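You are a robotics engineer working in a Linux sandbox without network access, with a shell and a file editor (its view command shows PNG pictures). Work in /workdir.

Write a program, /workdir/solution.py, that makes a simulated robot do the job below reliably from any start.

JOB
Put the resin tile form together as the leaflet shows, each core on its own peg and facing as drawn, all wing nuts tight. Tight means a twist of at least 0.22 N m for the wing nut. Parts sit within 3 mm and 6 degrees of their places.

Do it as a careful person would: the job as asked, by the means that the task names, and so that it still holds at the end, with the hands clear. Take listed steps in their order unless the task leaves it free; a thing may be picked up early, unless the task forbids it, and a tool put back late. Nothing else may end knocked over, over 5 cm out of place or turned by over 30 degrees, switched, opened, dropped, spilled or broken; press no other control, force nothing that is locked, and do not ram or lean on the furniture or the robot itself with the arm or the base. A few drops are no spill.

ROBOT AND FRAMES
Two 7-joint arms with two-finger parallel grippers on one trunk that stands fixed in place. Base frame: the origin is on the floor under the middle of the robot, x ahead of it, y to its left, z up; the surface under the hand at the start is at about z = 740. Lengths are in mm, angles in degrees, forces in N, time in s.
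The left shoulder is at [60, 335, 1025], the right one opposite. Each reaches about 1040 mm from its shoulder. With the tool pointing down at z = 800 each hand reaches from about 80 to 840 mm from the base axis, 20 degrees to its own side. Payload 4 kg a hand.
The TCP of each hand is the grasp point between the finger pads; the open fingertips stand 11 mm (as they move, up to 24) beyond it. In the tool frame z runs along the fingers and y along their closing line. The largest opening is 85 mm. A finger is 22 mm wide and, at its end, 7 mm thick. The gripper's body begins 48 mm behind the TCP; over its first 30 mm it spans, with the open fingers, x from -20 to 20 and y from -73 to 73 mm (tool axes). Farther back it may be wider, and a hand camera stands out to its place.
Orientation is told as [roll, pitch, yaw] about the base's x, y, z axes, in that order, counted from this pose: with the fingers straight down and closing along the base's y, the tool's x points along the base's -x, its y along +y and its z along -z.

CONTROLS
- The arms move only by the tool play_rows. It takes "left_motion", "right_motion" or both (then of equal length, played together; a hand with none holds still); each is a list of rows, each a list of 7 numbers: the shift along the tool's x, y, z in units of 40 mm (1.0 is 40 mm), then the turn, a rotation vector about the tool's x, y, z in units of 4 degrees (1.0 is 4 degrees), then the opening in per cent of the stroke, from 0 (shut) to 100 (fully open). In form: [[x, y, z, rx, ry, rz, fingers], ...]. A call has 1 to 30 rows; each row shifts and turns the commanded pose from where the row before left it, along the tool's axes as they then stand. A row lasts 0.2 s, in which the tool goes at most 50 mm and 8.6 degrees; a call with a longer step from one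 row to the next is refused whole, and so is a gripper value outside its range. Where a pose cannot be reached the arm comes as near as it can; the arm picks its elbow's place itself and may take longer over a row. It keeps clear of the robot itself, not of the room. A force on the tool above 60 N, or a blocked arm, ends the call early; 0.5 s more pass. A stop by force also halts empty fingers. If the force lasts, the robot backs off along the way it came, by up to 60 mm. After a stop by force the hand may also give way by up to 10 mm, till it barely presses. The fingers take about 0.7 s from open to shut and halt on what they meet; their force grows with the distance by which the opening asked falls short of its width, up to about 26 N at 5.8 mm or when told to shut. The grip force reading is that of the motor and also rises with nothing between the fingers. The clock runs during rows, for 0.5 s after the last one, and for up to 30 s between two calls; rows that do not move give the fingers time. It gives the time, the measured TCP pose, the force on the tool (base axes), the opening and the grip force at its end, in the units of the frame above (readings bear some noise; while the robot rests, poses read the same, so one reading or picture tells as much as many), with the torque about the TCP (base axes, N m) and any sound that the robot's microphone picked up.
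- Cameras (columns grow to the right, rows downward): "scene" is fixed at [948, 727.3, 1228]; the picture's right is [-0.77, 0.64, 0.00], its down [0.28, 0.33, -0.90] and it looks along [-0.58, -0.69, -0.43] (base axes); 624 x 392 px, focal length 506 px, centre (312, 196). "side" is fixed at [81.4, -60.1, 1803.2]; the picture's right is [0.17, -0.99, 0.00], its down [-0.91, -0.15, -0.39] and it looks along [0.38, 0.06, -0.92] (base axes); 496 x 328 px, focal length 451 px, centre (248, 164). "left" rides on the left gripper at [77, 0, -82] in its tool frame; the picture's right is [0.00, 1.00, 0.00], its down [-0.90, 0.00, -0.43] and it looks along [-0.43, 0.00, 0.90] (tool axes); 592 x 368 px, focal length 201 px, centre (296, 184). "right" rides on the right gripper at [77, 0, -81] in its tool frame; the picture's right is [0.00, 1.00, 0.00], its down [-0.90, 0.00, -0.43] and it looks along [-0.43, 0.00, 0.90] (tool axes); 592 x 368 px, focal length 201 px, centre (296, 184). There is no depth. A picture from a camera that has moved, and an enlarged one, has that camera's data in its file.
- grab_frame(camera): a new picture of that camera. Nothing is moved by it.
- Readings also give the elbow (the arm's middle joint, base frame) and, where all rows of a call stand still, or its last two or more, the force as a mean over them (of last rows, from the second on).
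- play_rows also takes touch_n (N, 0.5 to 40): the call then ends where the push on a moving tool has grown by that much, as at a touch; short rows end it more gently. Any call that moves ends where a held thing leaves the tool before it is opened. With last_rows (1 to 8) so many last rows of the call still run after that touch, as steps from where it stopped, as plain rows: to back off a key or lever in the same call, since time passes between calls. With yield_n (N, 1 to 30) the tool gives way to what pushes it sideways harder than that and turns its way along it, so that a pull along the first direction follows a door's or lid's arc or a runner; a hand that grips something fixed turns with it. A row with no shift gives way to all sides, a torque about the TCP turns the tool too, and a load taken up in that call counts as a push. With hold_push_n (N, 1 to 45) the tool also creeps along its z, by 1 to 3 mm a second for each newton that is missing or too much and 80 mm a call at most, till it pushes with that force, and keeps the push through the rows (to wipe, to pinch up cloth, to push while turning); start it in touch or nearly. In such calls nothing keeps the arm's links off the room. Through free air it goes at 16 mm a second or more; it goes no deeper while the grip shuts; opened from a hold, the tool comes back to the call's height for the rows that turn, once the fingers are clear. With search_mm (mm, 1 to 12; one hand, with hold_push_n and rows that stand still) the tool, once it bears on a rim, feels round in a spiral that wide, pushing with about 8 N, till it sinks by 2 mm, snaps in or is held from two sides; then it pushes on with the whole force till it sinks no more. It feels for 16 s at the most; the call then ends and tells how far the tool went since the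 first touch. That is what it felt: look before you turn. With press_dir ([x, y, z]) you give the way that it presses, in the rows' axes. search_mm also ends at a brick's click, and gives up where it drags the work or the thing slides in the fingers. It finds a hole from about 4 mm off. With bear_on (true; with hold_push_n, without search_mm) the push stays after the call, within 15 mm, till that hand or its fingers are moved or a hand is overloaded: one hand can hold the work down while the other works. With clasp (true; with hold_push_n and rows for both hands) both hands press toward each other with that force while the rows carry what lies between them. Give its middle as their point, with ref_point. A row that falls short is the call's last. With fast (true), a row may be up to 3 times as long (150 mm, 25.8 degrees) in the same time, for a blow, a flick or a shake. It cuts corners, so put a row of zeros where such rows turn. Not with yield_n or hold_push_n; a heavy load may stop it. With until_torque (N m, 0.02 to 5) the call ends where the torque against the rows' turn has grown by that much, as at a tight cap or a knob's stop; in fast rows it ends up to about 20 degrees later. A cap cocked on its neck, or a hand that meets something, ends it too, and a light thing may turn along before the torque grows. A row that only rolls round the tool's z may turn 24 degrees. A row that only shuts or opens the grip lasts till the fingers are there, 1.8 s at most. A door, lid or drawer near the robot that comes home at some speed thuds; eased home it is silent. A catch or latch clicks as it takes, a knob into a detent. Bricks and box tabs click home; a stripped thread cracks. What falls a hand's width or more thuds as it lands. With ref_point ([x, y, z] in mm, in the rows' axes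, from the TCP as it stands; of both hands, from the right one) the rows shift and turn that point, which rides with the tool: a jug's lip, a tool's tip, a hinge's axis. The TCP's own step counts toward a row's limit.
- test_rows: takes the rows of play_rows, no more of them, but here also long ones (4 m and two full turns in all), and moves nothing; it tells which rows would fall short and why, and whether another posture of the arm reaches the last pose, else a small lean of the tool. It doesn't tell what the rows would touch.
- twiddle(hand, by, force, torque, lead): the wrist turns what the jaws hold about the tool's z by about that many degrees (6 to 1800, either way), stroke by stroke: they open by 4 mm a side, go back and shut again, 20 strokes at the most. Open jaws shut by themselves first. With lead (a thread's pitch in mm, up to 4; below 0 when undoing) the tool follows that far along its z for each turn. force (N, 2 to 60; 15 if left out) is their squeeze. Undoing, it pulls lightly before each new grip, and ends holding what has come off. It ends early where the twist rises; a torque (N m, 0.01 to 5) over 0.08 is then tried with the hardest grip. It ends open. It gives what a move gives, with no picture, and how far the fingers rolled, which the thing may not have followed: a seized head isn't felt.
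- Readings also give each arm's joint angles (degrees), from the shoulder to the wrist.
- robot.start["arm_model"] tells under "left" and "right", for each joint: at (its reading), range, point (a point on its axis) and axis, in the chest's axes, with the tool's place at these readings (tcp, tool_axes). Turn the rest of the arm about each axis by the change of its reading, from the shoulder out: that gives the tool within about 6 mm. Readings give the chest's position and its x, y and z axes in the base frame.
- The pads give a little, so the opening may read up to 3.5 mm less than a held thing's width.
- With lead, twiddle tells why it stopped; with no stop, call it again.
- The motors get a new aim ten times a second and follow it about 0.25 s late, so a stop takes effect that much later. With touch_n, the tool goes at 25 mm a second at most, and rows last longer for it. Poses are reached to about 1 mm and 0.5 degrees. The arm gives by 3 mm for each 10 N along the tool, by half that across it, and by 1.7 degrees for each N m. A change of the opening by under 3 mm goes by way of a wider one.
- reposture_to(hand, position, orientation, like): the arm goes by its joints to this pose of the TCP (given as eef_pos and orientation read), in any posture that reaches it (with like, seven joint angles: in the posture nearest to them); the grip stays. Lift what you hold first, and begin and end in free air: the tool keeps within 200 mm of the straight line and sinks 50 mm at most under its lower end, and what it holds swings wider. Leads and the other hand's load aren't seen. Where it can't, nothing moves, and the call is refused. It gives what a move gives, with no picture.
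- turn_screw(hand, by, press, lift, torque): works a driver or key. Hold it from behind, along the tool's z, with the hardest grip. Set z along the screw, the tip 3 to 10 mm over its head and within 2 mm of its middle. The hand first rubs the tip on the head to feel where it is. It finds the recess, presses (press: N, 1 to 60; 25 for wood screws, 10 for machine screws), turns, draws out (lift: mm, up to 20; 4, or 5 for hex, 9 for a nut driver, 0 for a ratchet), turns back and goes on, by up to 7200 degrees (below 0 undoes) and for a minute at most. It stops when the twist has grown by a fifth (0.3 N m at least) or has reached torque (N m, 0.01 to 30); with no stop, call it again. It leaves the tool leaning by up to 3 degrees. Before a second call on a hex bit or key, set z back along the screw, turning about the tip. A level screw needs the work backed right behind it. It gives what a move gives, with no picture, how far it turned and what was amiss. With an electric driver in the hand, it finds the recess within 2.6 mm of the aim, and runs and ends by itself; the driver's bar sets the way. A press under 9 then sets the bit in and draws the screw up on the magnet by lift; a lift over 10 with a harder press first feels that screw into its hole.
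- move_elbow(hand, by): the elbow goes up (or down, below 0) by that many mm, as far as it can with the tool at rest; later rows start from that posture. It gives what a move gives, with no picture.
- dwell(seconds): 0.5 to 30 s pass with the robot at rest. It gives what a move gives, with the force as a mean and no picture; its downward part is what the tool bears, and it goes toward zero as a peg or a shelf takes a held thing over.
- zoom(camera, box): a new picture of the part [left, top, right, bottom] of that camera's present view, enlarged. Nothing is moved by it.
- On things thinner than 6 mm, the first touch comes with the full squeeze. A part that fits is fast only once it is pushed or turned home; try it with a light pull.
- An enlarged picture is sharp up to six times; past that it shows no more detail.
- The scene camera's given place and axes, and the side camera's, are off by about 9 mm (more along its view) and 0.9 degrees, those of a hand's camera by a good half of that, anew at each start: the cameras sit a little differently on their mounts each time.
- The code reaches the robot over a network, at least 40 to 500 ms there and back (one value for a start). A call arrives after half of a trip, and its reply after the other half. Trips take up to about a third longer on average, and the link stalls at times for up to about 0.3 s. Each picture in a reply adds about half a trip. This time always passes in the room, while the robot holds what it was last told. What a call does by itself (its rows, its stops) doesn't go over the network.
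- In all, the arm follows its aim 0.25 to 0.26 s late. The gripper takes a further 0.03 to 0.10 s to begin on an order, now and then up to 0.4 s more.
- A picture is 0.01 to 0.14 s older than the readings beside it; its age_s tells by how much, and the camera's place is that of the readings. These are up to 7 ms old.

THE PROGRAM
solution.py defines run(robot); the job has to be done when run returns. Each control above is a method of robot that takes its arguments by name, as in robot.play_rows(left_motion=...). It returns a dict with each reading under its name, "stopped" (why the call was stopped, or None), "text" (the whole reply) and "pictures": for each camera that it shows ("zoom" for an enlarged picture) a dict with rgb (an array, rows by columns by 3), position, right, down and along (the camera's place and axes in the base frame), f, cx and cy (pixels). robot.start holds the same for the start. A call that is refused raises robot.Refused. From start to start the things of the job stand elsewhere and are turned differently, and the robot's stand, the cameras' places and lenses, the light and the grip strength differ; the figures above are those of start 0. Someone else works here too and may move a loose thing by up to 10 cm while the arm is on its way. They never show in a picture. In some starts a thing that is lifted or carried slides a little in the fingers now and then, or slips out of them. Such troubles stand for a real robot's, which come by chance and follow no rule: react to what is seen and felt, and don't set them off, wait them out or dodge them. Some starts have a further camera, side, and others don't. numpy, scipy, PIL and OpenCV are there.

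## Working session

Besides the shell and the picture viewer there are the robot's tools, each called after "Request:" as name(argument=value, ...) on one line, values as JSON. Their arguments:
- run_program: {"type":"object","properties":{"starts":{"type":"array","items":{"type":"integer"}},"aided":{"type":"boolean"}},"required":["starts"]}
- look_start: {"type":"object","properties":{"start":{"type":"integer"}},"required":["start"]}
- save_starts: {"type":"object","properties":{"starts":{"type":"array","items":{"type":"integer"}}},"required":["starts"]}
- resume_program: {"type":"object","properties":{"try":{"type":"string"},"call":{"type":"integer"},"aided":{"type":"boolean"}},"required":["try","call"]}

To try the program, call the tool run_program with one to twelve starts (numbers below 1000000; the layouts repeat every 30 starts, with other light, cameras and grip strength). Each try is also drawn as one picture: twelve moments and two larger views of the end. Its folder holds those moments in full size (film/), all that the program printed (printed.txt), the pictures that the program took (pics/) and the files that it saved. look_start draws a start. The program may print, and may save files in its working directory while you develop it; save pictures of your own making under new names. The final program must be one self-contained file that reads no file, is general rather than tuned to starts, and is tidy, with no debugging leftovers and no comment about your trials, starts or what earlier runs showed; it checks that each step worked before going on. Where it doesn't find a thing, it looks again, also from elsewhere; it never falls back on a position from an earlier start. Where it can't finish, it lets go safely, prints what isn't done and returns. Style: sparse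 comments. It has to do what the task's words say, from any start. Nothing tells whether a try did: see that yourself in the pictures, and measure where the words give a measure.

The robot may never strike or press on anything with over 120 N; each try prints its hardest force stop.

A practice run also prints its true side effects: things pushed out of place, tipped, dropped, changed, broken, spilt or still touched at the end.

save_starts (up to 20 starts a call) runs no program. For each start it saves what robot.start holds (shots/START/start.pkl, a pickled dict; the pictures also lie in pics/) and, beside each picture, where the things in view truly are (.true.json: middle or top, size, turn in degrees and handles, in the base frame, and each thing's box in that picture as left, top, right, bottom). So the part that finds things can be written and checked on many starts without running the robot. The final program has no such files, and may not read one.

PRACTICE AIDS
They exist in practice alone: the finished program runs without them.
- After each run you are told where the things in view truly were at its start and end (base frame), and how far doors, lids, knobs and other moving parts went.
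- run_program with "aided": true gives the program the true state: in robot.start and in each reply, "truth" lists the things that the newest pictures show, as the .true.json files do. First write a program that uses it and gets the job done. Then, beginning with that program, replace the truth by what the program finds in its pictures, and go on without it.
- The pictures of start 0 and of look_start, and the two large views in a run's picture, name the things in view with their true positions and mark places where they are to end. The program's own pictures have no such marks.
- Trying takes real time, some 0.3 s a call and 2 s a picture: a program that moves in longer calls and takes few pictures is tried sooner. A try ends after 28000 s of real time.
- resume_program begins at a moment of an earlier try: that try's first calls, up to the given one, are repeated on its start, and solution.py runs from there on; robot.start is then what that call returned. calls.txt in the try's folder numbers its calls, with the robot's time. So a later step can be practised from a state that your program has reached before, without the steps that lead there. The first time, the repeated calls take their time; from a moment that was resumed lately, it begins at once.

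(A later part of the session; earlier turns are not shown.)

```bash
cd /workdir; cat src/a_head.py src/b_shapes.py
```

```text
"""Assembles the resin tile form: liner, walls, dividers, cores, clamp bars, wing nuts.

Poses are 4x4 matrices, lengths mm, angles degrees. The form's frame lies in the middle of the
base plate's top, x towards its back, y along its length.
"""
import collections
import contextlib
import functools
import itertools

import cv2
import numpy as np
from scipy import ndimage
from scipy.optimize import least_squares
from scipy.spatial import ConvexHull
from scipy.spatial.transform import Rotation

X, Y, Z = np.eye(3)
ORIGIN = np.zeros(3)
DOWN = np.diag([-1.0, 1.0, -1.0])
inverse = np.linalg.inv


class Trouble(Exception):
    """A step did not work out; it may be tried again."""


# ---------------------------------------------------------------- geometry

def unit(v):
    v = np.asarray(v, float)
    return v / np.maximum(np.linalg.norm(v, axis=-1, keepdims=True), 1e-9)


def turn(vector):
    vector = np.array(vector, float)
    return Rotation.from_rotvec(vector.reshape(-1, 3), degrees=True).as_matrix().reshape(*vector.shape, 3)


def turn_vector(R):
    return Rotation.from_matrix(R).as_rotvec(degrees=True)


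def pose(p=(0, 0, 0), R=np.eye(3)):
    T = np.zeros((*np.broadcast_shapes(np.shape(p)[:-1], np.shape(R)[:-2]), 4, 4))
    T[..., :3, :3], T[..., :3, 3], T[..., 3, 3] = R, p, 1
    return T


def apply(T, points):
    return np.asarray(points, float) @ T[:3, :3].T + T[:3, 3]


def shifted(T, by):
    return pose(T[..., :3, 3] + by, T[..., :3, :3])


def angle(a, b):
    return np.degrees(np.arccos(np.clip((unit(a) * unit(b)).sum(-1), -1, 1)))


def apart(A, B):
    """The distance and the angle between poses."""
    cosine = ((A[..., :3, :3] * B[..., :3, :3]).sum((-1, -2)) - 1) / 2
    return np.linalg.norm(A[..., :3, 3] - B[..., :3, 3], axis=-1), np.degrees(np.arccos(np.clip(cosine, -1, 1)))


def wrap(degrees):
    return (degrees + 180) % 360 - 180


def heading(degrees):
    return np.array([np.cos(np.radians(degrees)), np.sin(np.radians(degrees)), 0.0])


def swing(a, b):
    """The rotation vector of the shortest turn from direction a to b."""
    return unit(np.cross(a, b)) * angle(a, b)[..., None]


def lean_and_yaw(R):
    lean = swing(-Z, R[:, 2])
    level = turn(-lean) @ R @ DOWN
    return lean, np.degrees(np.arctan2(level[1, 0], level[0, 0]))


def tool_turn(lean, yaw):
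    return turn(lean) @ turn(np.multiply.outer(yaw, Z)) @ DOWN


def box_corners(low, high):
    return np.array(list(itertools.product(*zip(low, high))), float)


# ---------------------------------------------------------------- shapes

def circle(radius, x=0.0, y=0.0, sides=24):
    return np.array([radius * heading(a)[:2] + [x, y] for a in np.arange(sides) * 360 / sides])


def rectangle(length, width, x=0.0, y=0.0):
    return np.array([[1, 1], [-1, 1], [-1, -1], [1, -1]]) * [length / 2, width / 2] + [x, y]


def lifted(outline, z):
    return np.column_stack([outline, np.full(len(outline), float(z))])


def spins(axis, count):
    return [turn(axis * 360 * k / count) for k in range(count)]


class Prism:
    """An outline, anticlockwise, drawn out along z, with holes or prints on its ends and a bevelled top."""

    def __init__(self, outline, low, high, top_marks=(), bottom_marks=(), bevel=0.0, worth=(0.5, 1, 1), frame=np.eye(4)):
        self.top, self.bottom, self.marks = lifted(outline, high), lifted(outline, low), (top_marks, bottom_marks)
        self.bevel, self.worth, self.frame = bevel, np.array(worth), frame
        local = np.vstack([self.top, self.bottom])
        self.corners = apply(frame, local)
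        self.planes = np.unique(ConvexHull(self.corners).equations.round(6), axis=0)
        self.box = frame @ pose((local.min(0) + local.max(0)) / 2)
        self.half = np.ptp(local, axis=0) / 2

    def depth(self, points):
        """How far the points lie outside its hull; below zero inside."""
        return (points @ self.planes[:, :3].T + self.planes[:, 3]).max(-1)

    def edges(self):
        """Two ends, two face normals, and what the edge counts with both faces, the first or the second in sight."""
        def rim(loop, first, second, worth):
            return zip(loop, np.roll(loop, -1, 0), *np.broadcast_arrays(first, second, worth, loop)[:3])

        def outward(loop):
            return unit(np.cross(np.roll(loop, -1, 0) - loop, Z))

        sides, shoulder = outward(self.top), self.top - self.bevel * Z
        before, sharp, smooth = np.roll(sides, 1, 0), self.worth, self.worth * [0, 1, 1]
        yield from rim(self.bottom, -Z, sides, sharp)
        if self.bevel:
            inset = self.bevel * (sides + before) / (1 + (sides * before).sum(1, keepdims=True))
            yield from rim(self.top - inset, Z, unit(sides + Z), sharp)
            yield from rim(shoulder, unit(sides + Z), sides, smooth)
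        else:
            yield from rim(self.top, Z, sides, sharp)
        for marks, end, cap in zip(self.marks, (self.top, self.bottom), (Z, -Z)):
            for mark in marks:
                loop = lifted(mark, end[0, 2])
                yield from rim(loop, cap, -outward(loop), (2, 2, 0))
        for a, b, first, second in zip(self.bottom, shoulder, before, sides):
            bulging = sharp if angle(first, second) > 35 and not self.bevel else smooth
            yield a, b, first, second, bulging if np.cross(first, second)[2] > 0 else (0.3, 0, 0)


Pinch = collections.namedtuple('Pinch', 'axis width middle half offsets penalty', defaults=((0,), 0))


class Shape:
    """prisms give the edges, solids the convex pieces, rests the ways it can lie (the right one first).

    A pinch is a pair of faces to hold it by; topples is the lean from which it still falls into a rest.
    keys counts the turns that look alike although the hidden square socket differs.
    """

    def __init__(self, name, prisms, solids=None, colour=None, symmetries=(np.eye(3),), rests=(np.eye(3),),
                 pinches=(), topples=0, keys=1):
        self.name, self.prisms, self.solids, self.colour = name, prisms, solids or prisms, colour
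        self.symmetries, self.rests = np.array(symmetries), np.array(rests)
        self.pinches, self.topples, self.keys = pinches, topples, keys
        corners = np.vstack([solid.corners for solid in self.solids])
        self.corners = corners[ConvexHull(corners).vertices]
        self.radius, self.bounds = np.linalg.norm(corners, axis=1).max(), np.array([corners.min(0), corners.max(0)])
        self.spacing = 1.2 + self.radius / 30
        body = self.solids[0].corners
        self.inside = 0.6 * body[::1 + len(body) // 17] + 0.4 * body.mean(0)

    def edges(self):
        """Samples of the edges: point, direction, two face normals, worth."""
        samples = []
        for prism in self.prisms:
            R = prism.frame[:3, :3]
            for a, b, first, second, worth in prism.edges():
                length = np.linalg.norm(b - a)
                count = int(length / self.spacing) + 1
                samples += [(apply(prism.frame, a + (b - a) * (k + 0.5) / count), R @ unit(b - a), R @ first,
                             R @ second, np.multiply(worth, length / count)) for k in range(count)]
        edges = np.array(samples)
        for solid in self.solids if len(self.prisms) > 1 else ():
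            edges = edges[solid.depth(edges[:, 0]) > -0.5]
        return edges

    def sketch(self):
        """Fewer samples that stand for all of them."""
        count = int(np.clip(2 * self.radius, 100, 200))
        worth = self.edges[:, 4].sum(1) * np.sqrt(1.001 - (self.edges[:, 2] * self.edges[:, 3]).sum(1))
        chosen = np.searchsorted(np.cumsum(worth), (np.arange(count) + 0.5) * worth.sum() / count)
        sketch = self.edges[chosen]
        sketch[:, 4] *= worth.sum() / count / worth[chosen, None]
        return sketch


class Thing:
    def __init__(self, shape, T, score=0.0, evidence=0.0):
        self.shape, self.T, self.score, self.evidence = shape, T, score, evidence
        self.views, self.tried, self.moves, self.misses, self.handled = [], set(), 0, 0, False

    def adopt(self, found):
        """Takes over a measured pose, keeping track of which of its like sides is which."""
        twins = found.T @ pose(R=self.shape.symmetries)
        self.T, self.score = twins[apart(twins, self.T)[1].argmin()], found.score

    def offset(self, T):
        """How far it is from this pose, in distance and angle, like sides taken as the same."""
        distances, angles = apart(T @ pose(R=self.shape.symmetries), self.T)
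        return distances[0], 0.0 if self.shape is ROUND and angles.min() < 9 else angles.min()

    @property
    def toppled(self):
        return angle(self.shape.symmetries[:, 2], self.T[2, :3]).min() > 50

    @property
    def centre(self):
        return self.T[:3, 3]

    @property
    def corners(self):
        return apply(self.T, self.shape.corners)


def block(x, y, z):
    return Prism(rectangle(x[1] - x[0], y[1] - y[0], np.mean(x), np.mean(y)), *z)


FLIPS = [np.eye(3), turn(180 * X), turn(180 * Y), turn(180 * Z)]
PEGS = (75, 25, -25, -75)
GROOVES = (100, 50, 0, -50, -100)
STUDS = [(x, y) for y in (117, -117) for x in (36, -36)]
TABLE, MAT, TABLE_FRONT = -30, -15, -218
STUD_TOP, NUT_SEAT, THREAD = 57, 53, 1.0

stripes = [rectangle(8.4, 70.4, -52, y) for y in (75.1, -75.1)]
PLATE = Shape('base plate',
              [Prism(rectangle(119.4, 279.4), MAT, 0, stripes, worth=(0, 0.15, 0.15))]
              + [Prism(rectangle(7.8, 7.8, 0, y), 0, 18, bevel=1.15, worth=(3, 1, 1)) for y in PEGS]
              + [Prism(circle(2.8, x, y, 16), 0, STUD_TOP, bevel=0.7, worth=(4, 1, 1)) for x, y in STUDS],
              colour='grey')

BOARD = Shape('board', [block((-180, 140), (-420, 420), (TABLE, MAT)), block((33, 117), (-387, -191), (MAT, -7)),
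                        block((-126, 86), (288, 342), (MAT, -8))]
              + [block(x, (-105, 105), (MAT, -7)) for x in ((-71.5, -61.5), (61.5, 71.5))]
              + [block((-45, 45), y, (MAT, -7)) for y in ((-151.5, -141.5), (141.5, 151.5))])

TABLETOP = Shape('table', [block((-900, 900), (-1500, 1500), (TABLE - 200, TABLE))])

PLAN, PLAN_SCALE = np.array([133.8, -104.7, 0]), 0.434
prints = [rectangle(121, 51.8, *PLAN[:2])] + [rectangle(*size, 0, -11.7) for size in ((401, 88), (134, 263), (401, 263))]
LEAFLET = Shape('leaflet', [Prism(rectangle(420, 301.5), -4, 0, prints, worth=(1, 1, 0))],
                [block((-213, 213), (-163, 153), (-40, 0))], rests=[turn(60 * X)])

liner_holes = [rectangle(9.7, 9.7, x) for x in PEGS]
LINER = Shape('liner', [Prism(rectangle(212, 54), -3.7, 3.7, liner_holes, liner_holes)], colour='pink',
              symmetries=FLIPS, pinches=[Pinch(Y, 54, ORIGIN, (20, 0, 4), (0, 40))], topples=30)

wall_holes = [circle(3.6, x) for x in (117, -117)]
wall_outline = [(-129.9, 8), (-129.9, -8), (129.9, -8), (129.9, 8)] + [
    (x + dx, y) for x in GROOVES for dx, y in ((3.7, 8), (3.7, 3), (-3.7, 3), (-3.7, 8))]
WALL = Shape('wall', [Prism(wall_outline, -16.6, 16.6, wall_holes, wall_holes)], colour='grey',
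             symmetries=spins(Y, 2), rests=[np.eye(3), turn(90 * X), turn(-90 * X)], topples=12,
             pinches=[Pinch(Y, 16, ORIGIN, (20, 0, 17), (0, 25, -25, 50, -50, 75, -75)),
                      Pinch(Z, 34, ORIGIN, (20, 8, 0), (0, 40, -40, 80, -80))])

DIVIDER = Shape('divider', [Prism(rectangle(63.8, 5.9), -12.8, 12.8)], colour='grey', symmetries=FLIPS,
                rests=[np.eye(3), turn(90 * X)], topples=0,
                pinches=[Pinch(Y, 6, ORIGIN, (16, 0, 13), (0, 16)), Pinch(X, 64, ORIGIN, (0, 3, 13)),
                         Pinch(Z, 26, ORIGIN, (12, 3, 0), (0, 20))])

bar_holes = [circle(4.05, x) for x in (36, -36)]
bar_outline = [3 * heading(90 * k + a)[:2] + c for k, c in enumerate(rectangle(93.6, 15.6)) for a in (0, 30, 60, 90)]
BAR = Shape('clamp bar', [Prism(bar_outline, -4.85, 4.85, bar_holes, bar_holes)], symmetries=FLIPS,
            rests=[np.eye(3), turn(90 * X)], topples=50,
            pinches=[Pinch(Y, 22, ORIGIN, (13, 0, 5), (0, 18, -18, 35, -35)),
                     Pinch(Z, 10, ORIGIN, (13, 11, 0), (0, 35, -35))])

wing = [(5.8, 0.6), (6.9, -5.7), (15.1, -2), (16.6, 3.1), (16.8, 6.6), (15.6, 8.5), (12.1, 8.9), (8.6, 7.9)]
NUT = Shape('wing nut',
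            [Prism(circle(7.5), -9, -1, [], [circle(3.3)]),
             Prism(circle(5.5, sides=12), -2, 0, [circle(3.3)], worth=(0, 0.3, 0.3))]
            + [Prism(wing, -1.65, 1.65, frame=pose(R=R @ turn(90 * X))) for R in spins(Z, 2)],
            symmetries=spins(Z, 2), rests=[np.eye(3), turn(121 * X)], topples=36,
            pinches=[Pinch(Y, 15, -5 * Z, (0, 0, 4)), Pinch(X, 33.6, 5 * Z, (0, 1.5, 2.5)),
                     Pinch(Y, 3.3, 13 * X + 4 * Z, (3, 0, 4), penalty=3)])


def core(colour, outline, sides, lies, pinches, solids=None):
    prisms = [Prism(outline, -19.8, 19.8, bottom_marks=[rectangle(9.2, 9.2)])]
    rests = [np.eye(3)] + [turn(90 * Y) @ turn(Z * a) for a in lies] + [turn(180 * X)]
    pinches = pinches + [Pinch(Z, 40, ORIGIN, (7, 7, 0))]
    return Shape(f'{colour} core', prisms, solids, colour, spins(Z, sides), rests, pinches, 8, sides // np.gcd(sides, 4))


triangle = [R[:2, :2] @ (14.65, y) for R in spins(Z, 3) for y in (-1.75, 1.75)]
cross = [R[:2, :2] @ p for R in spins(Z, 4) for p in ((13.8, -6.8), (13.8, 6.8), (6.8, 6.8))]
TRIANGLE = core('red', triangle, 3, [60, 180, 300],
                [Pinch(X, 23.5, 2.9 * X, (0, 1.7, 20)), Pinch(Y, 27.1, -5.8 * X, (0, 0, 20), penalty=2)])
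ROUND = core('green', circle(13), 24, [0, 30, 60], [Pinch(Y, 26, ORIGIN, (0, 0, 20))])
DIAMOND = core('yellow', circle(15.4, sides=4), 4, [45], [Pinch(heading(45), 22, ORIGIN, (8, 8, 20))],
               [Prism(rectangle(21.8, 21.8), -19.8, 19.8, frame=pose(R=turn(45 * Z)))])
CROSS = core('blue', cross, 4, [0, 45],
             [Pinch(Y, 27.6, ORIGIN, (6.8, 0, 20)), Pinch(heading(45), 29.1, ORIGIN, (0, 0, 20), penalty=1)],
             [Prism(rectangle(*size), -19.8, 19.8) for size in ((27.6, 13.6), (13.6, 27.6))])
CORES = [TRIANGLE, ROUND, DIAMOND, CROSS]


def fingertip(width):
    """How far the fingertips stand beyond the TCP at this opening."""
    return np.sqrt(57.15 ** 2 - (width / 2 - 5.2) ** 2) - 32.7


def gripper_boxes(width, gap=0.0):
    """Low and high corners in the tool frame, the four of the fingers first; gap opens each finger further."""
    tip, inner, outer = fingertip(width), width / 2, width / 2 + gap
    finger = np.array([[(-11, inner, tip - 38), (11, outer + 7.5, tip)],
                       [(-7.5, inner, tip - 46), (7.5, outer + 14.3, tip - 6.5)]])
    links = max(outer + 34, 68)
    return np.vstack([finger, np.sort(finger * [1, -1, 1], axis=1),
                      [[(-21, -links, -98), (21, links, fingertip(2 * outer) - 42)],
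                       [(-56, -20, -123), (0, 20, -81)], [(60, -28, -120), (101, 28, -78)],
                       [(-42, -46, -168), (81, 46, -100)], [(-49, -49, -360), (49, 49, -160)]]])


@functools.lru_cache
def fingers(width):
    return Shape('fingers', [block(*box.T) for box in gripper_boxes(width)[:4]])
```

```bash
cd /workdir; cat src/f_bench.py
```

```text
# ---------------------------------------------------------------- the bench

PARTS = {LINER: 1, WALL: 2, **dict.fromkeys(CORES, 1), BAR: 2, DIVIDER: 5, NUT: 4}
SURE, LIKELY = 0.45, 0.33


def within(centre, radius):
    return lambda points, margin=0: np.linalg.norm((points - centre)[..., :2], axis=-1) < radius + margin


class Bench:
    """Knows where the things on the table are, and moves the hands among them to look."""

    def __init__(self, robot):
        self.arms = [Arm(robot, 'left'), Arm(robot, 'right')]
        self.table = Thing(TABLETOP, pose((740 - TABLE) * Z))
        self.things, self.placed, self.ghosts = [self.table], [], []
        self.plate = self.board = None
        self.safe_height = 1010

    def others(self, *things):
        return [thing for thing in self.things if thing not in things]

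    def loose(self, shape):
        return [thing for thing in self.others(*self.placed) if thing.shape is shape]

    @property
    def walls(self):
        return [thing for thing in self.placed if thing.shape is WALL]

    def raised(self, arm, tools, extra=0):
        """The poses lifted above what lies on the table; a held part stays low unless it is near the form."""
        height = self.safe_height + extra
        if arm.held:
            radius, places = arm.held.shape.radius, (inverse(self.plate.T) @ tools @ inverse(arm.grasp))[..., :2, 3]
            height += 0.2 * radius - np.clip((np.abs(places) - [65, 150]).max(-1) - radius, 0, 40)
        return shifted(tools, np.maximum(height - arm.lowest(tools), 0)[..., None] * Z)

    def gaps(self, arm, tools):
        obstacles = Obstacles.of(self.others(arm.held))
        gaps = obstacles.clearance(tools, arm.boxes, 15)
        if arm.held:
            gaps = np.minimum(gaps, obstacles.clearance(tools @ inverse(arm.grasp), arm.held.shape.bounds[None], 15))
        return gaps

    def lane(self, start, goal):
        """Places beside the form, so that a part is carried over it no further than need be."""
        (x0, y0, _), (x1, y1, _) = apply(inverse(self.plate.T), [start, goal])
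        line = np.linspace([x0, y0], [x1, y1], 30)
        over = (np.abs(line) < [75, 160]).all(1)
        if over[0] or over.mean() * np.hypot(x1 - x0, y1 - y0) < 100:
            return []
        x = 105 if x0 > 60 and abs(y0) < 200 else -115
        return apply(self.plate.T, [[x, np.clip(y, -180, 180), 0] for y in (y0, y1)])

    def ways(self, arm, goal):
        """Rows of poses that lead to the goal above all that lies on the table."""
        middle = (arm.aim[:3, 3] + goal[:3, 3]) / 2
        turns = [tool_turn(ORIGIN, lean_and_yaw(tool[:3, :3])[1]) for tool in (arm.aim, goal)]
        detours = [[]] + [[pose([x, middle[1], self.safe_height + 110], R) for R in turns] for x in (middle[0], 480)]
        lane = self.lane(arm.load[:3, 3], (goal @ inverse(arm.grasp))[:3, 3]) if arm.held else []
        if len(lane):
            detours.insert(0, [self.raised(arm, pose(point, R)) for point, R in zip(lane, turns)])
        for detour, extra in itertools.product(detours, (0, 40, 90)):
            start, end = self.raised(arm, arm.aim, extra), self.raised(arm, goal, extra)
            poses = arm.route([start, start, *detour, end, end, goal], *((25, 8) if arm.held else (50, 14)))
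            across = slice(apart(poses, start)[0].argmin(), len(poses) - apart(poses[::-1], end)[0].argmin())
            poses[across][1:] = self.raised(arm, poses[across][1:], extra)
            gaps = self.gaps(arm, poses[across])
            if gaps.min() > (12 if arm.held and not extra else max(min(gaps[0], gaps[-1]) - 3, 0)):
                yield poses

    def travel(self, arm, goal):
        if not self.try_travel(arm, goal):
            raise Trouble(f'the {arm.name} hand finds no way')

    def try_travel(self, arm, goal):
        """Goes to the goal, in stages if the elbow has to be raised on the way; returns whether it got there."""
        for other in self.arms:
            if other is not arm and not other.held and goal is not arm.home:
                self.park(other)
        for stage in range(4):
            if arm.wound and goal is not arm.home and (stage or not arm.held):
                self.park(arm)
            arm.raise_elbow(15 if stage else 35)
            chosen, whole, refusals = [], False, 0
            for way in self.ways(arm, goal):
                part = arm.at_ease(way, stage < 3)
                if len(part) == len(way) or len(part) > 4 > len(chosen):
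                    if arm.can_follow(part):
                        chosen, whole = part, len(part) == len(way)
                    else:
                        refusals += 1
                if whole or refusals > 3:
                    break
            log('travel', arm.name, P(goal), len(chosen), stage, whole, refusals, v=2 if whole else 1)  #dbg
            if len(chosen):
                foreseen = list(arm.forecast(chosen))[-1]  #dbg
                arm.play(arm.rows(chosen) + [arm.row()], fast=not arm.held)
                log('elbow', arm.read('elbow').round(), arm.read('joint angles').round(), np.round(arm.posture(goal)[1:]), 'off', np.abs(foreseen - arm.read('joint angles')).max(), v=3)  #dbg
            if whole or (refusals > 3 and arm.swivel(arm.read('joint angles')) < 15):
                return whole
        return False

    def park(self, arm):
        if apart(arm.aim, arm.home)[0] > 20:
            self.travel(arm, arm.home)
        if arm.wound:
            arm.unwind()

    def viewpoints(self, arm, points, direction, distance, leans, yaws):
        middle = (points.min(0) + points.max(0)) / 2
        out = unit((middle - arm.shoulder) * [1, 1, 0])
        leans = np.array(leans) @ [np.cross(out, Z), out]
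        R = tool_turn(leans[:, None], arm.side * np.array(yaws))[:, :, None, None]
        sights = unit(unit(direction) + [ORIGIN, X / 4, -X / 4, Y / 4, -Y / 4, out / 2, -Z])
        ranges = np.array([1, 1.2, 1.45, 1.8])
        tools = pose(middle - distance * ranges[:, None] * sights[:, None] - R @ arm.mount[:3, 3], R)
        costs = (np.linalg.norm(leans, axis=1)[:, None, None, None] / 25 + angle(sights, direction)[:, None] / 7
                 + 6 * np.log(ranges) + 3 * arm.framing(tools, points) + arm.strain(tools)
                 + np.abs(arm.posture(tools)[3] - arm.twist) / 90 + 2 * (apart(arm.aim, arm.home)[0] < 20))
        costs[arm.lowest(tools) < self.safe_height] = np.inf
        order = np.argsort(costs, axis=None)[:min(300, np.isfinite(costs).sum())]
        tools, costs = tools.reshape(-1, 4, 4)[order], costs.ravel()[order]
        return [(cost, arm, tool) for cost, tool, gap in zip(costs, tools, self.gaps(arm, tools)) if gap >= 15]

    def look(self, points, direction, distance, arms=None, leans=None, yaws=range(0, 360, 15)):
        """Brings a hand's camera to where it sees the points along about this direction; returns that arm."""
        leans = leans or list(itertools.product((-15, 0, 20, 40), (-20, 0, 20)))
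        options = [option for arm in arms or self.arms
                   for option in self.viewpoints(arm, points, direction, distance, leans, yaws)]
        for _, arm, tool in sorted(options, key=lambda option: option[0])[:60:6]:
            if self.try_travel(arm, tool):
                return arm
        log('no view', points.mean(0), len(options))  #dbg
        return None

    def views(self, points, *how, **options):
        arm = self.look(points, *how, **options)
        return [arm.picture(points)] if arm else []

    def find_plate(self):
        level = self.table.centre[2]
        for x, y, arm in itertools.product((575, 475, 675), (0, 150, -150), self.arms):
            views = self.views(box_corners((x - 175, y - 250, level), (x + 175, y + 250, level)), 0.2 * X - Z, 380, [arm])
            for found in search(PLATE, views, within(np.array([x, y, 0]), 300), [level + MAT], effort=2)[:1]:
                log('plate', P(found.T), found.score, pic=(views, [found]))  #dbg
                if found.score > 0.68:
                    return found
        raise Trouble('the base plate is nowhere to be seen')

    def find_leaflet(self):
        """Returns the leaflet and where its plan puts the cores."""
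        points = apply(self.board.T, box_corners((190, -260, TABLE), (400, 260, 130)))
        for aside, arm in itertools.product((0, 0.3, -0.3), self.arms):
            for view in self.views(points, [0.75, aside, -1], 480, [arm]):
                leaflet = fit_leaflet(view, self.board.T)
                close = arm.picture(apply(leaflet.T, PLAN + box_corners((-90, -55, 0), (90, 55, 0))))
                leaflet = fit(LEAFLET, leaflet.T, [view, close], (), (1.5,), 10 * LEVEL)
                log('leaflet', P(leaflet.T), leaflet.score, pic=([view, close], [leaflet]))  #dbg
                goals = read_plan(close, leaflet.T)
                if len(goals) == len(CORES):
                    return leaflet, goals
        raise Trouble('the leaflet cannot be read')

    def calibrate(self):
        points, sightings = apply(self.plate.T, box_corners((-75, -150, 0), (75, 150, 0))), []
        for arm in self.arms:
            out = unit((self.plate.centre - arm.shoulder) * [1, 1, 0])
            for lean, roll, yaw, ahead, aside in ((0, 0, 0, 0.1, 0), (15, -20, 30, 0.4, -0.3), (25, 20, 90, 0.4, 0.3),
                                                  (5, -20, 170, 0.1, -0.3), (30, 0, 200, 0.3, 0)):
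                for view in self.views(points, ahead * out + aside * np.cross(Z, out) - Z, 260, [arm],
                                       [(lean, roll), (lean + 15, roll)], range(yaw - 45, yaw + 46, 15)):
                    found = search(PLATE, [view], within(self.plate.centre, 25), [self.plate.centre[2] + MAT], count=3)
                    sightings += [(view, plate.T) for plate in found[:1] if plate.score > 0.6
                                  and apart(plate.T, self.plate.T)[1] < 8]
        if min(sum(view.arm is arm for view, _ in sightings) for arm in self.arms) < 3:
            raise Trouble('the base plate is not seen well enough')
        self.plate.T = calibrate(sightings, self.arms)
        log('calibrated', len(sightings), P(self.plate.T), [P(arm.mount_error) for arm in self.arms])  #dbg
        log('resid', np.std([fit(PLATE, self.plate.T, [v]).centre - self.plate.centre for v, _ in sightings], 0))  #dbg

    def set_up(self):
        """Finds all that is needed; returns where the leaflet puts the cores."""
        self.plate = self.find_plate()
        self.board = Thing(BOARD, self.plate.T @ pose(R=turn(180 * Z * (self.plate.T[0, 0] < 0))))
        self.things += [self.plate, self.board]
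        for arm in self.arms:
            arm.limit = arm.side * self.board.centre[1] + 650
        leaflet, goals = self.find_leaflet()
        self.things.append(leaflet)
        self.safe_height = self.plate.centre[2] + 80
        rough = self.plate.T
        self.calibrate()
        leaflet.T, self.board.T = (self.plate.T @ inverse(rough) @ thing.T for thing in (leaflet, self.board))
        self.table.T = self.board.T
        self.safe_height = self.plate.centre[2] + 75
        views = self.scan(0)
        self.board.T = self.table.T = fit(BOARD, self.board.T, views, [self.plate], (4, 2, 1), FLAT).T
        leaflet.T = fit(LEAFLET, leaflet.T, views, (), (4, 2, 1), LEVEL).T
        log('board', P(self.board.T), P(leaflet.T))  #dbg
        for shape in PARTS:
            self.discover(shape, views, LIKELY)
        return goals

    def scan(self, slant):
        """Overlapping views of the whole work space."""
        views = []
        for y in range(520, -521, -130):
            for x in (90, -90)[::1 if y % 260 else -1]:
                points = apply(self.board.T, box_corners((x - 150, y - 140, MAT), (x + 150, y + 140, MAT)))
                views += self.views(points, [0.1 - x / 600, slant, -1], 330, [self.arms[int(points[:, 1].mean() < 0)]])
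        keep('scan', views, self)  #dbg
        return views

    def on_table(self, points, margin=0):
        x, y, z = np.moveaxis(apply(inverse(self.board.T), points), -1, 0)
        return (x > TABLE_FRONT - margin) & (x < 280 + margin) & (np.abs(y) < 640) & (z > TABLE - 2) & (z < 80)

    def floors(self, centre=None):
        """The heights at which things may lie, the parts in the form included if it is near."""
        near = centre is not None and np.linalg.norm(centre - self.plate.centre) < 220
        tops = {round(thing.corners[:, 2].max() - self.plate.centre[2]) for thing in self.placed if thing.shape is not NUT}
        return self.plate.centre[2] + np.array([TABLE, MAT, -8] + [0, *tops] * bool(near))

    def plausible(self, found, views, others):
        """Whether a pose lies on something and in nothing, and enough of it would show."""
        shape, places = found.shape, apply(inverse(self.board.T), found.corners)
        on_mat = (np.abs(places - BOARD.bounds.mean(0)) < np.ptp(BOARD.bounds, axis=0) / 2 - 4)[:, :2].all(1)
        inner = apply(found.T, np.vstack([shape.inside, shape.inside.mean(0)]))
        depth = min(solid.depth(apply(inverse(other.T), inner)).min() for other in others for solid in other.shape.solids)
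        twins = apply(inverse(found.T), [other.centre for other in others if other.shape is shape] or np.empty((0, 3)))
        shown, whole = (sum(view.match(edges, found.T[None]).weight.sum() for view, edges in in_sight(shape, found.T, views, by))
                        for by in (others, ()))
        log('plausible', depth, (places[:, 2] - np.where(on_mat, MAT, TABLE)).min(), shown / max(whole, 1), v=9)  #dbg
        return (depth > -5 and (places[:, 2] > np.where(on_mat, MAT, TABLE) - 7).all() and shown > 0.3 * whole
                and not (np.abs(twins) < shape.bounds[1] + 2).all(1).any()
                and self.on_table(found.centre) and supported(shape, found.T[None], others)[0])

    def missing(self, shape):
        return PARTS[shape] - sum(thing.shape is shape for thing in self.things)

    def discover(self, shape, views, least):
        """Adds the missing parts of a shape that the views show."""
        missing = None
        while self.missing(shape) not in (0, missing):
            missing = self.missing(shape)
            candidates = search(shape, views, self.on_table, self.floors(), self.things, 2 * missing + 4, 0.5, 10)
            for found in sorted(candidates, key=lambda found: -found.evidence * found.score ** 2):
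                haunted = any(ghost.shape is shape and apart(ghost.T, found.T)[0] < 15 for ghost in self.ghosts)
                log('candidate', shape.name, P(found.T), found.score, found.evidence, v=2)  #dbg
                if self.missing(shape) and found.score > least + 0.2 * haunted and self.plausible(found, views, self.things):
                    self.things.append(found)
                    log('found', shape.name, P(found.T), found.score, found.evidence)  #dbg

    def close_views(self, thing, spread):
        """Views from two sides of where the thing may be."""
        shape = thing.shape
        axis = turn(random.uniform(-30, 30) * Z) @ (0.45 * Y)
        if shape in CORES and abs(thing.T[2, 2]) < 0.7:
            axis = 0.9 * unit(thing.T[:3, 2] * [1, 1, 0])
        elif shape.radius > 30:
            axis = 0.45 * unit(np.cross(Z, thing.T[:3, 0]) + 0.01 * Y)
        points = apply(thing.T, box_corners(*(shape.bounds + [[-spread], [spread]])))
        if spread > 50:
            half = np.array([1, 1, 0]) * (spread + min(shape.radius, 60)) + 20 * Z
            points, axis = box_corners(thing.centre - half, thing.centre + half), 0.3 * unit(axis)
        views = []
        for sense in (1, -1):
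            arm = self.look(points, sense * axis - Z, 175 + 0.4 * np.ptp(points, axis=0).max())
            if arm:
                views += [arm.picture(points)] if spread > 50 else arm.pictures(shape, thing.T, spread)
        return views

    def settled(self, found, views, others):
        """The pose put flat on a floor, if the views bear that out."""
        T = nearest_rest(found.shape, found.T)[0]
        drops = self.floors(found.centre) + 0.3 - apply(T, found.shape.corners)[:, 2].min()
        flats = [fit(found.shape, shifted(T, drop * Z), views, others, (1 + abs(drop) / 3, 1), FLAT)
                 for drop in drops if abs(drop) < 10 and apart(T, found.T)[1] < 9]
        log('settle', apart(T, found.T)[1], found.score, [flat.score for flat in flats], v=2)  #dbg
        best = max([found, *flats], key=lambda one: one.score * (0.9 if one is found else 1))
        return Thing(found.shape, best.T, max(best.score, found.score), best.evidence)

    def on_studs(self, centre, views):
        """The likeliest poses of a nut on a stud near this point."""
        seats = apply(self.plate.T, [(x, y, NUT_SEAT + up) for x, y in STUDS for up in range(0, 15, 2)])
        poses = pose(seats[within(centre, 30)(seats), None], spins(Z, 36)[:18]).reshape(-1, 4, 4)
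        return likeliest(NUT, poses, [(view, NUT.sketch) for view in views], 1.5, 3) if len(poses) else []

    def locate(self, thing, spread):
        """Looks for the thing about where it should be; returns whether it is there."""
        shape, others, views = thing.shape, self.others(thing), self.close_views(thing, spread)
        least, found = LIKELY if spread > 50 else SURE, []
        for effort in (1, 3) if views else ():
            found += search(shape, views, within(thing.centre, 2.2 * spread), self.floors(thing.centre), others, 4,
                            effort * (1 + spread / 100))
            starts = [thing.T] + [one.T @ pose(R=FLIPS[1]) for one in found[:1]]
            starts += list(self.on_studs(thing.centre, views)) if shape is NUT else []
            found += [fit(shape, T, views, others, (1,)) for T in starts]
            found = sorted((one for one in found if self.plausible(one, views, others)), key=lambda one: -one.evidence)
            found[:1] = [self.settled(one, views, others) for one in found[:1]]
            log('locate', shape.name, spread, [f'{f.score:.2f}/{f.evidence:.0f}' for f in found], v=2)  #dbg
            if found and found[0].score > least + 0.15:
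                break
        best = found[0] if found else Thing(shape, thing.T)
        if thing.handled and np.linalg.norm(best.centre - thing.centre) < 6:
            least = LIKELY
        if best.score > least:
            before = thing.T  #dbg
            thing.adopt(best)
            thing.views = views
            log('located', shape.name, P(thing.T), thing.score, 'moved', apart(before, thing.T), truth(thing), pic=(views, [thing], others))  #dbg
        else:  #dbg
            log('NOT located', shape.name, spread, best.score, pic=(views, [best], others))  #dbg
        return best.score > least

    def inspect(self, thing):
        before = thing.T
        if not self.locate(thing, 14) and not (self.locate(thing, 115) and self.locate(thing, 14)):
            self.things.remove(thing)
            self.ghosts.append(thing)
            raise Trouble(f'a {thing.shape.name} is not where it was')
        distance, turned = thing.offset(before)
        if distance > 12 or turned > 25:
            self.locate(thing, 14)

    def measure_form(self):
        """Measures again where the plate lies, which is loose in its frame, and the walls on it."""
        points = apply(self.plate.T, box_corners((-65, -145, 0), (65, 145, 45)))
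        views = [view for sense in (1, -1) for view in self.views(points, [0.15, 0.4 * sense, -1], 270)]
        plate = fit(PLATE, self.plate.T, views, self.others(self.plate), (1.5, 1), FLAT)
        log('form', P(inverse(self.plate.T) @ plate.T), plate.score, pic=(views, [plate], self.others(self.plate)))  #dbg
        if plate.score > SURE:
            for thing in self.placed:
                thing.T = plate.T @ inverse(self.plate.T) @ thing.T
            self.plate.T = plate.T
        for wall in self.walls:
            seen = fit(WALL, wall.T, views, self.others(wall), (1,), FLAT)
            log(' part', P(inverse(self.plate.T) @ seen.T), seen.score)  #dbg
            if seen.score > SURE:
                wall.adopt(seen)
```

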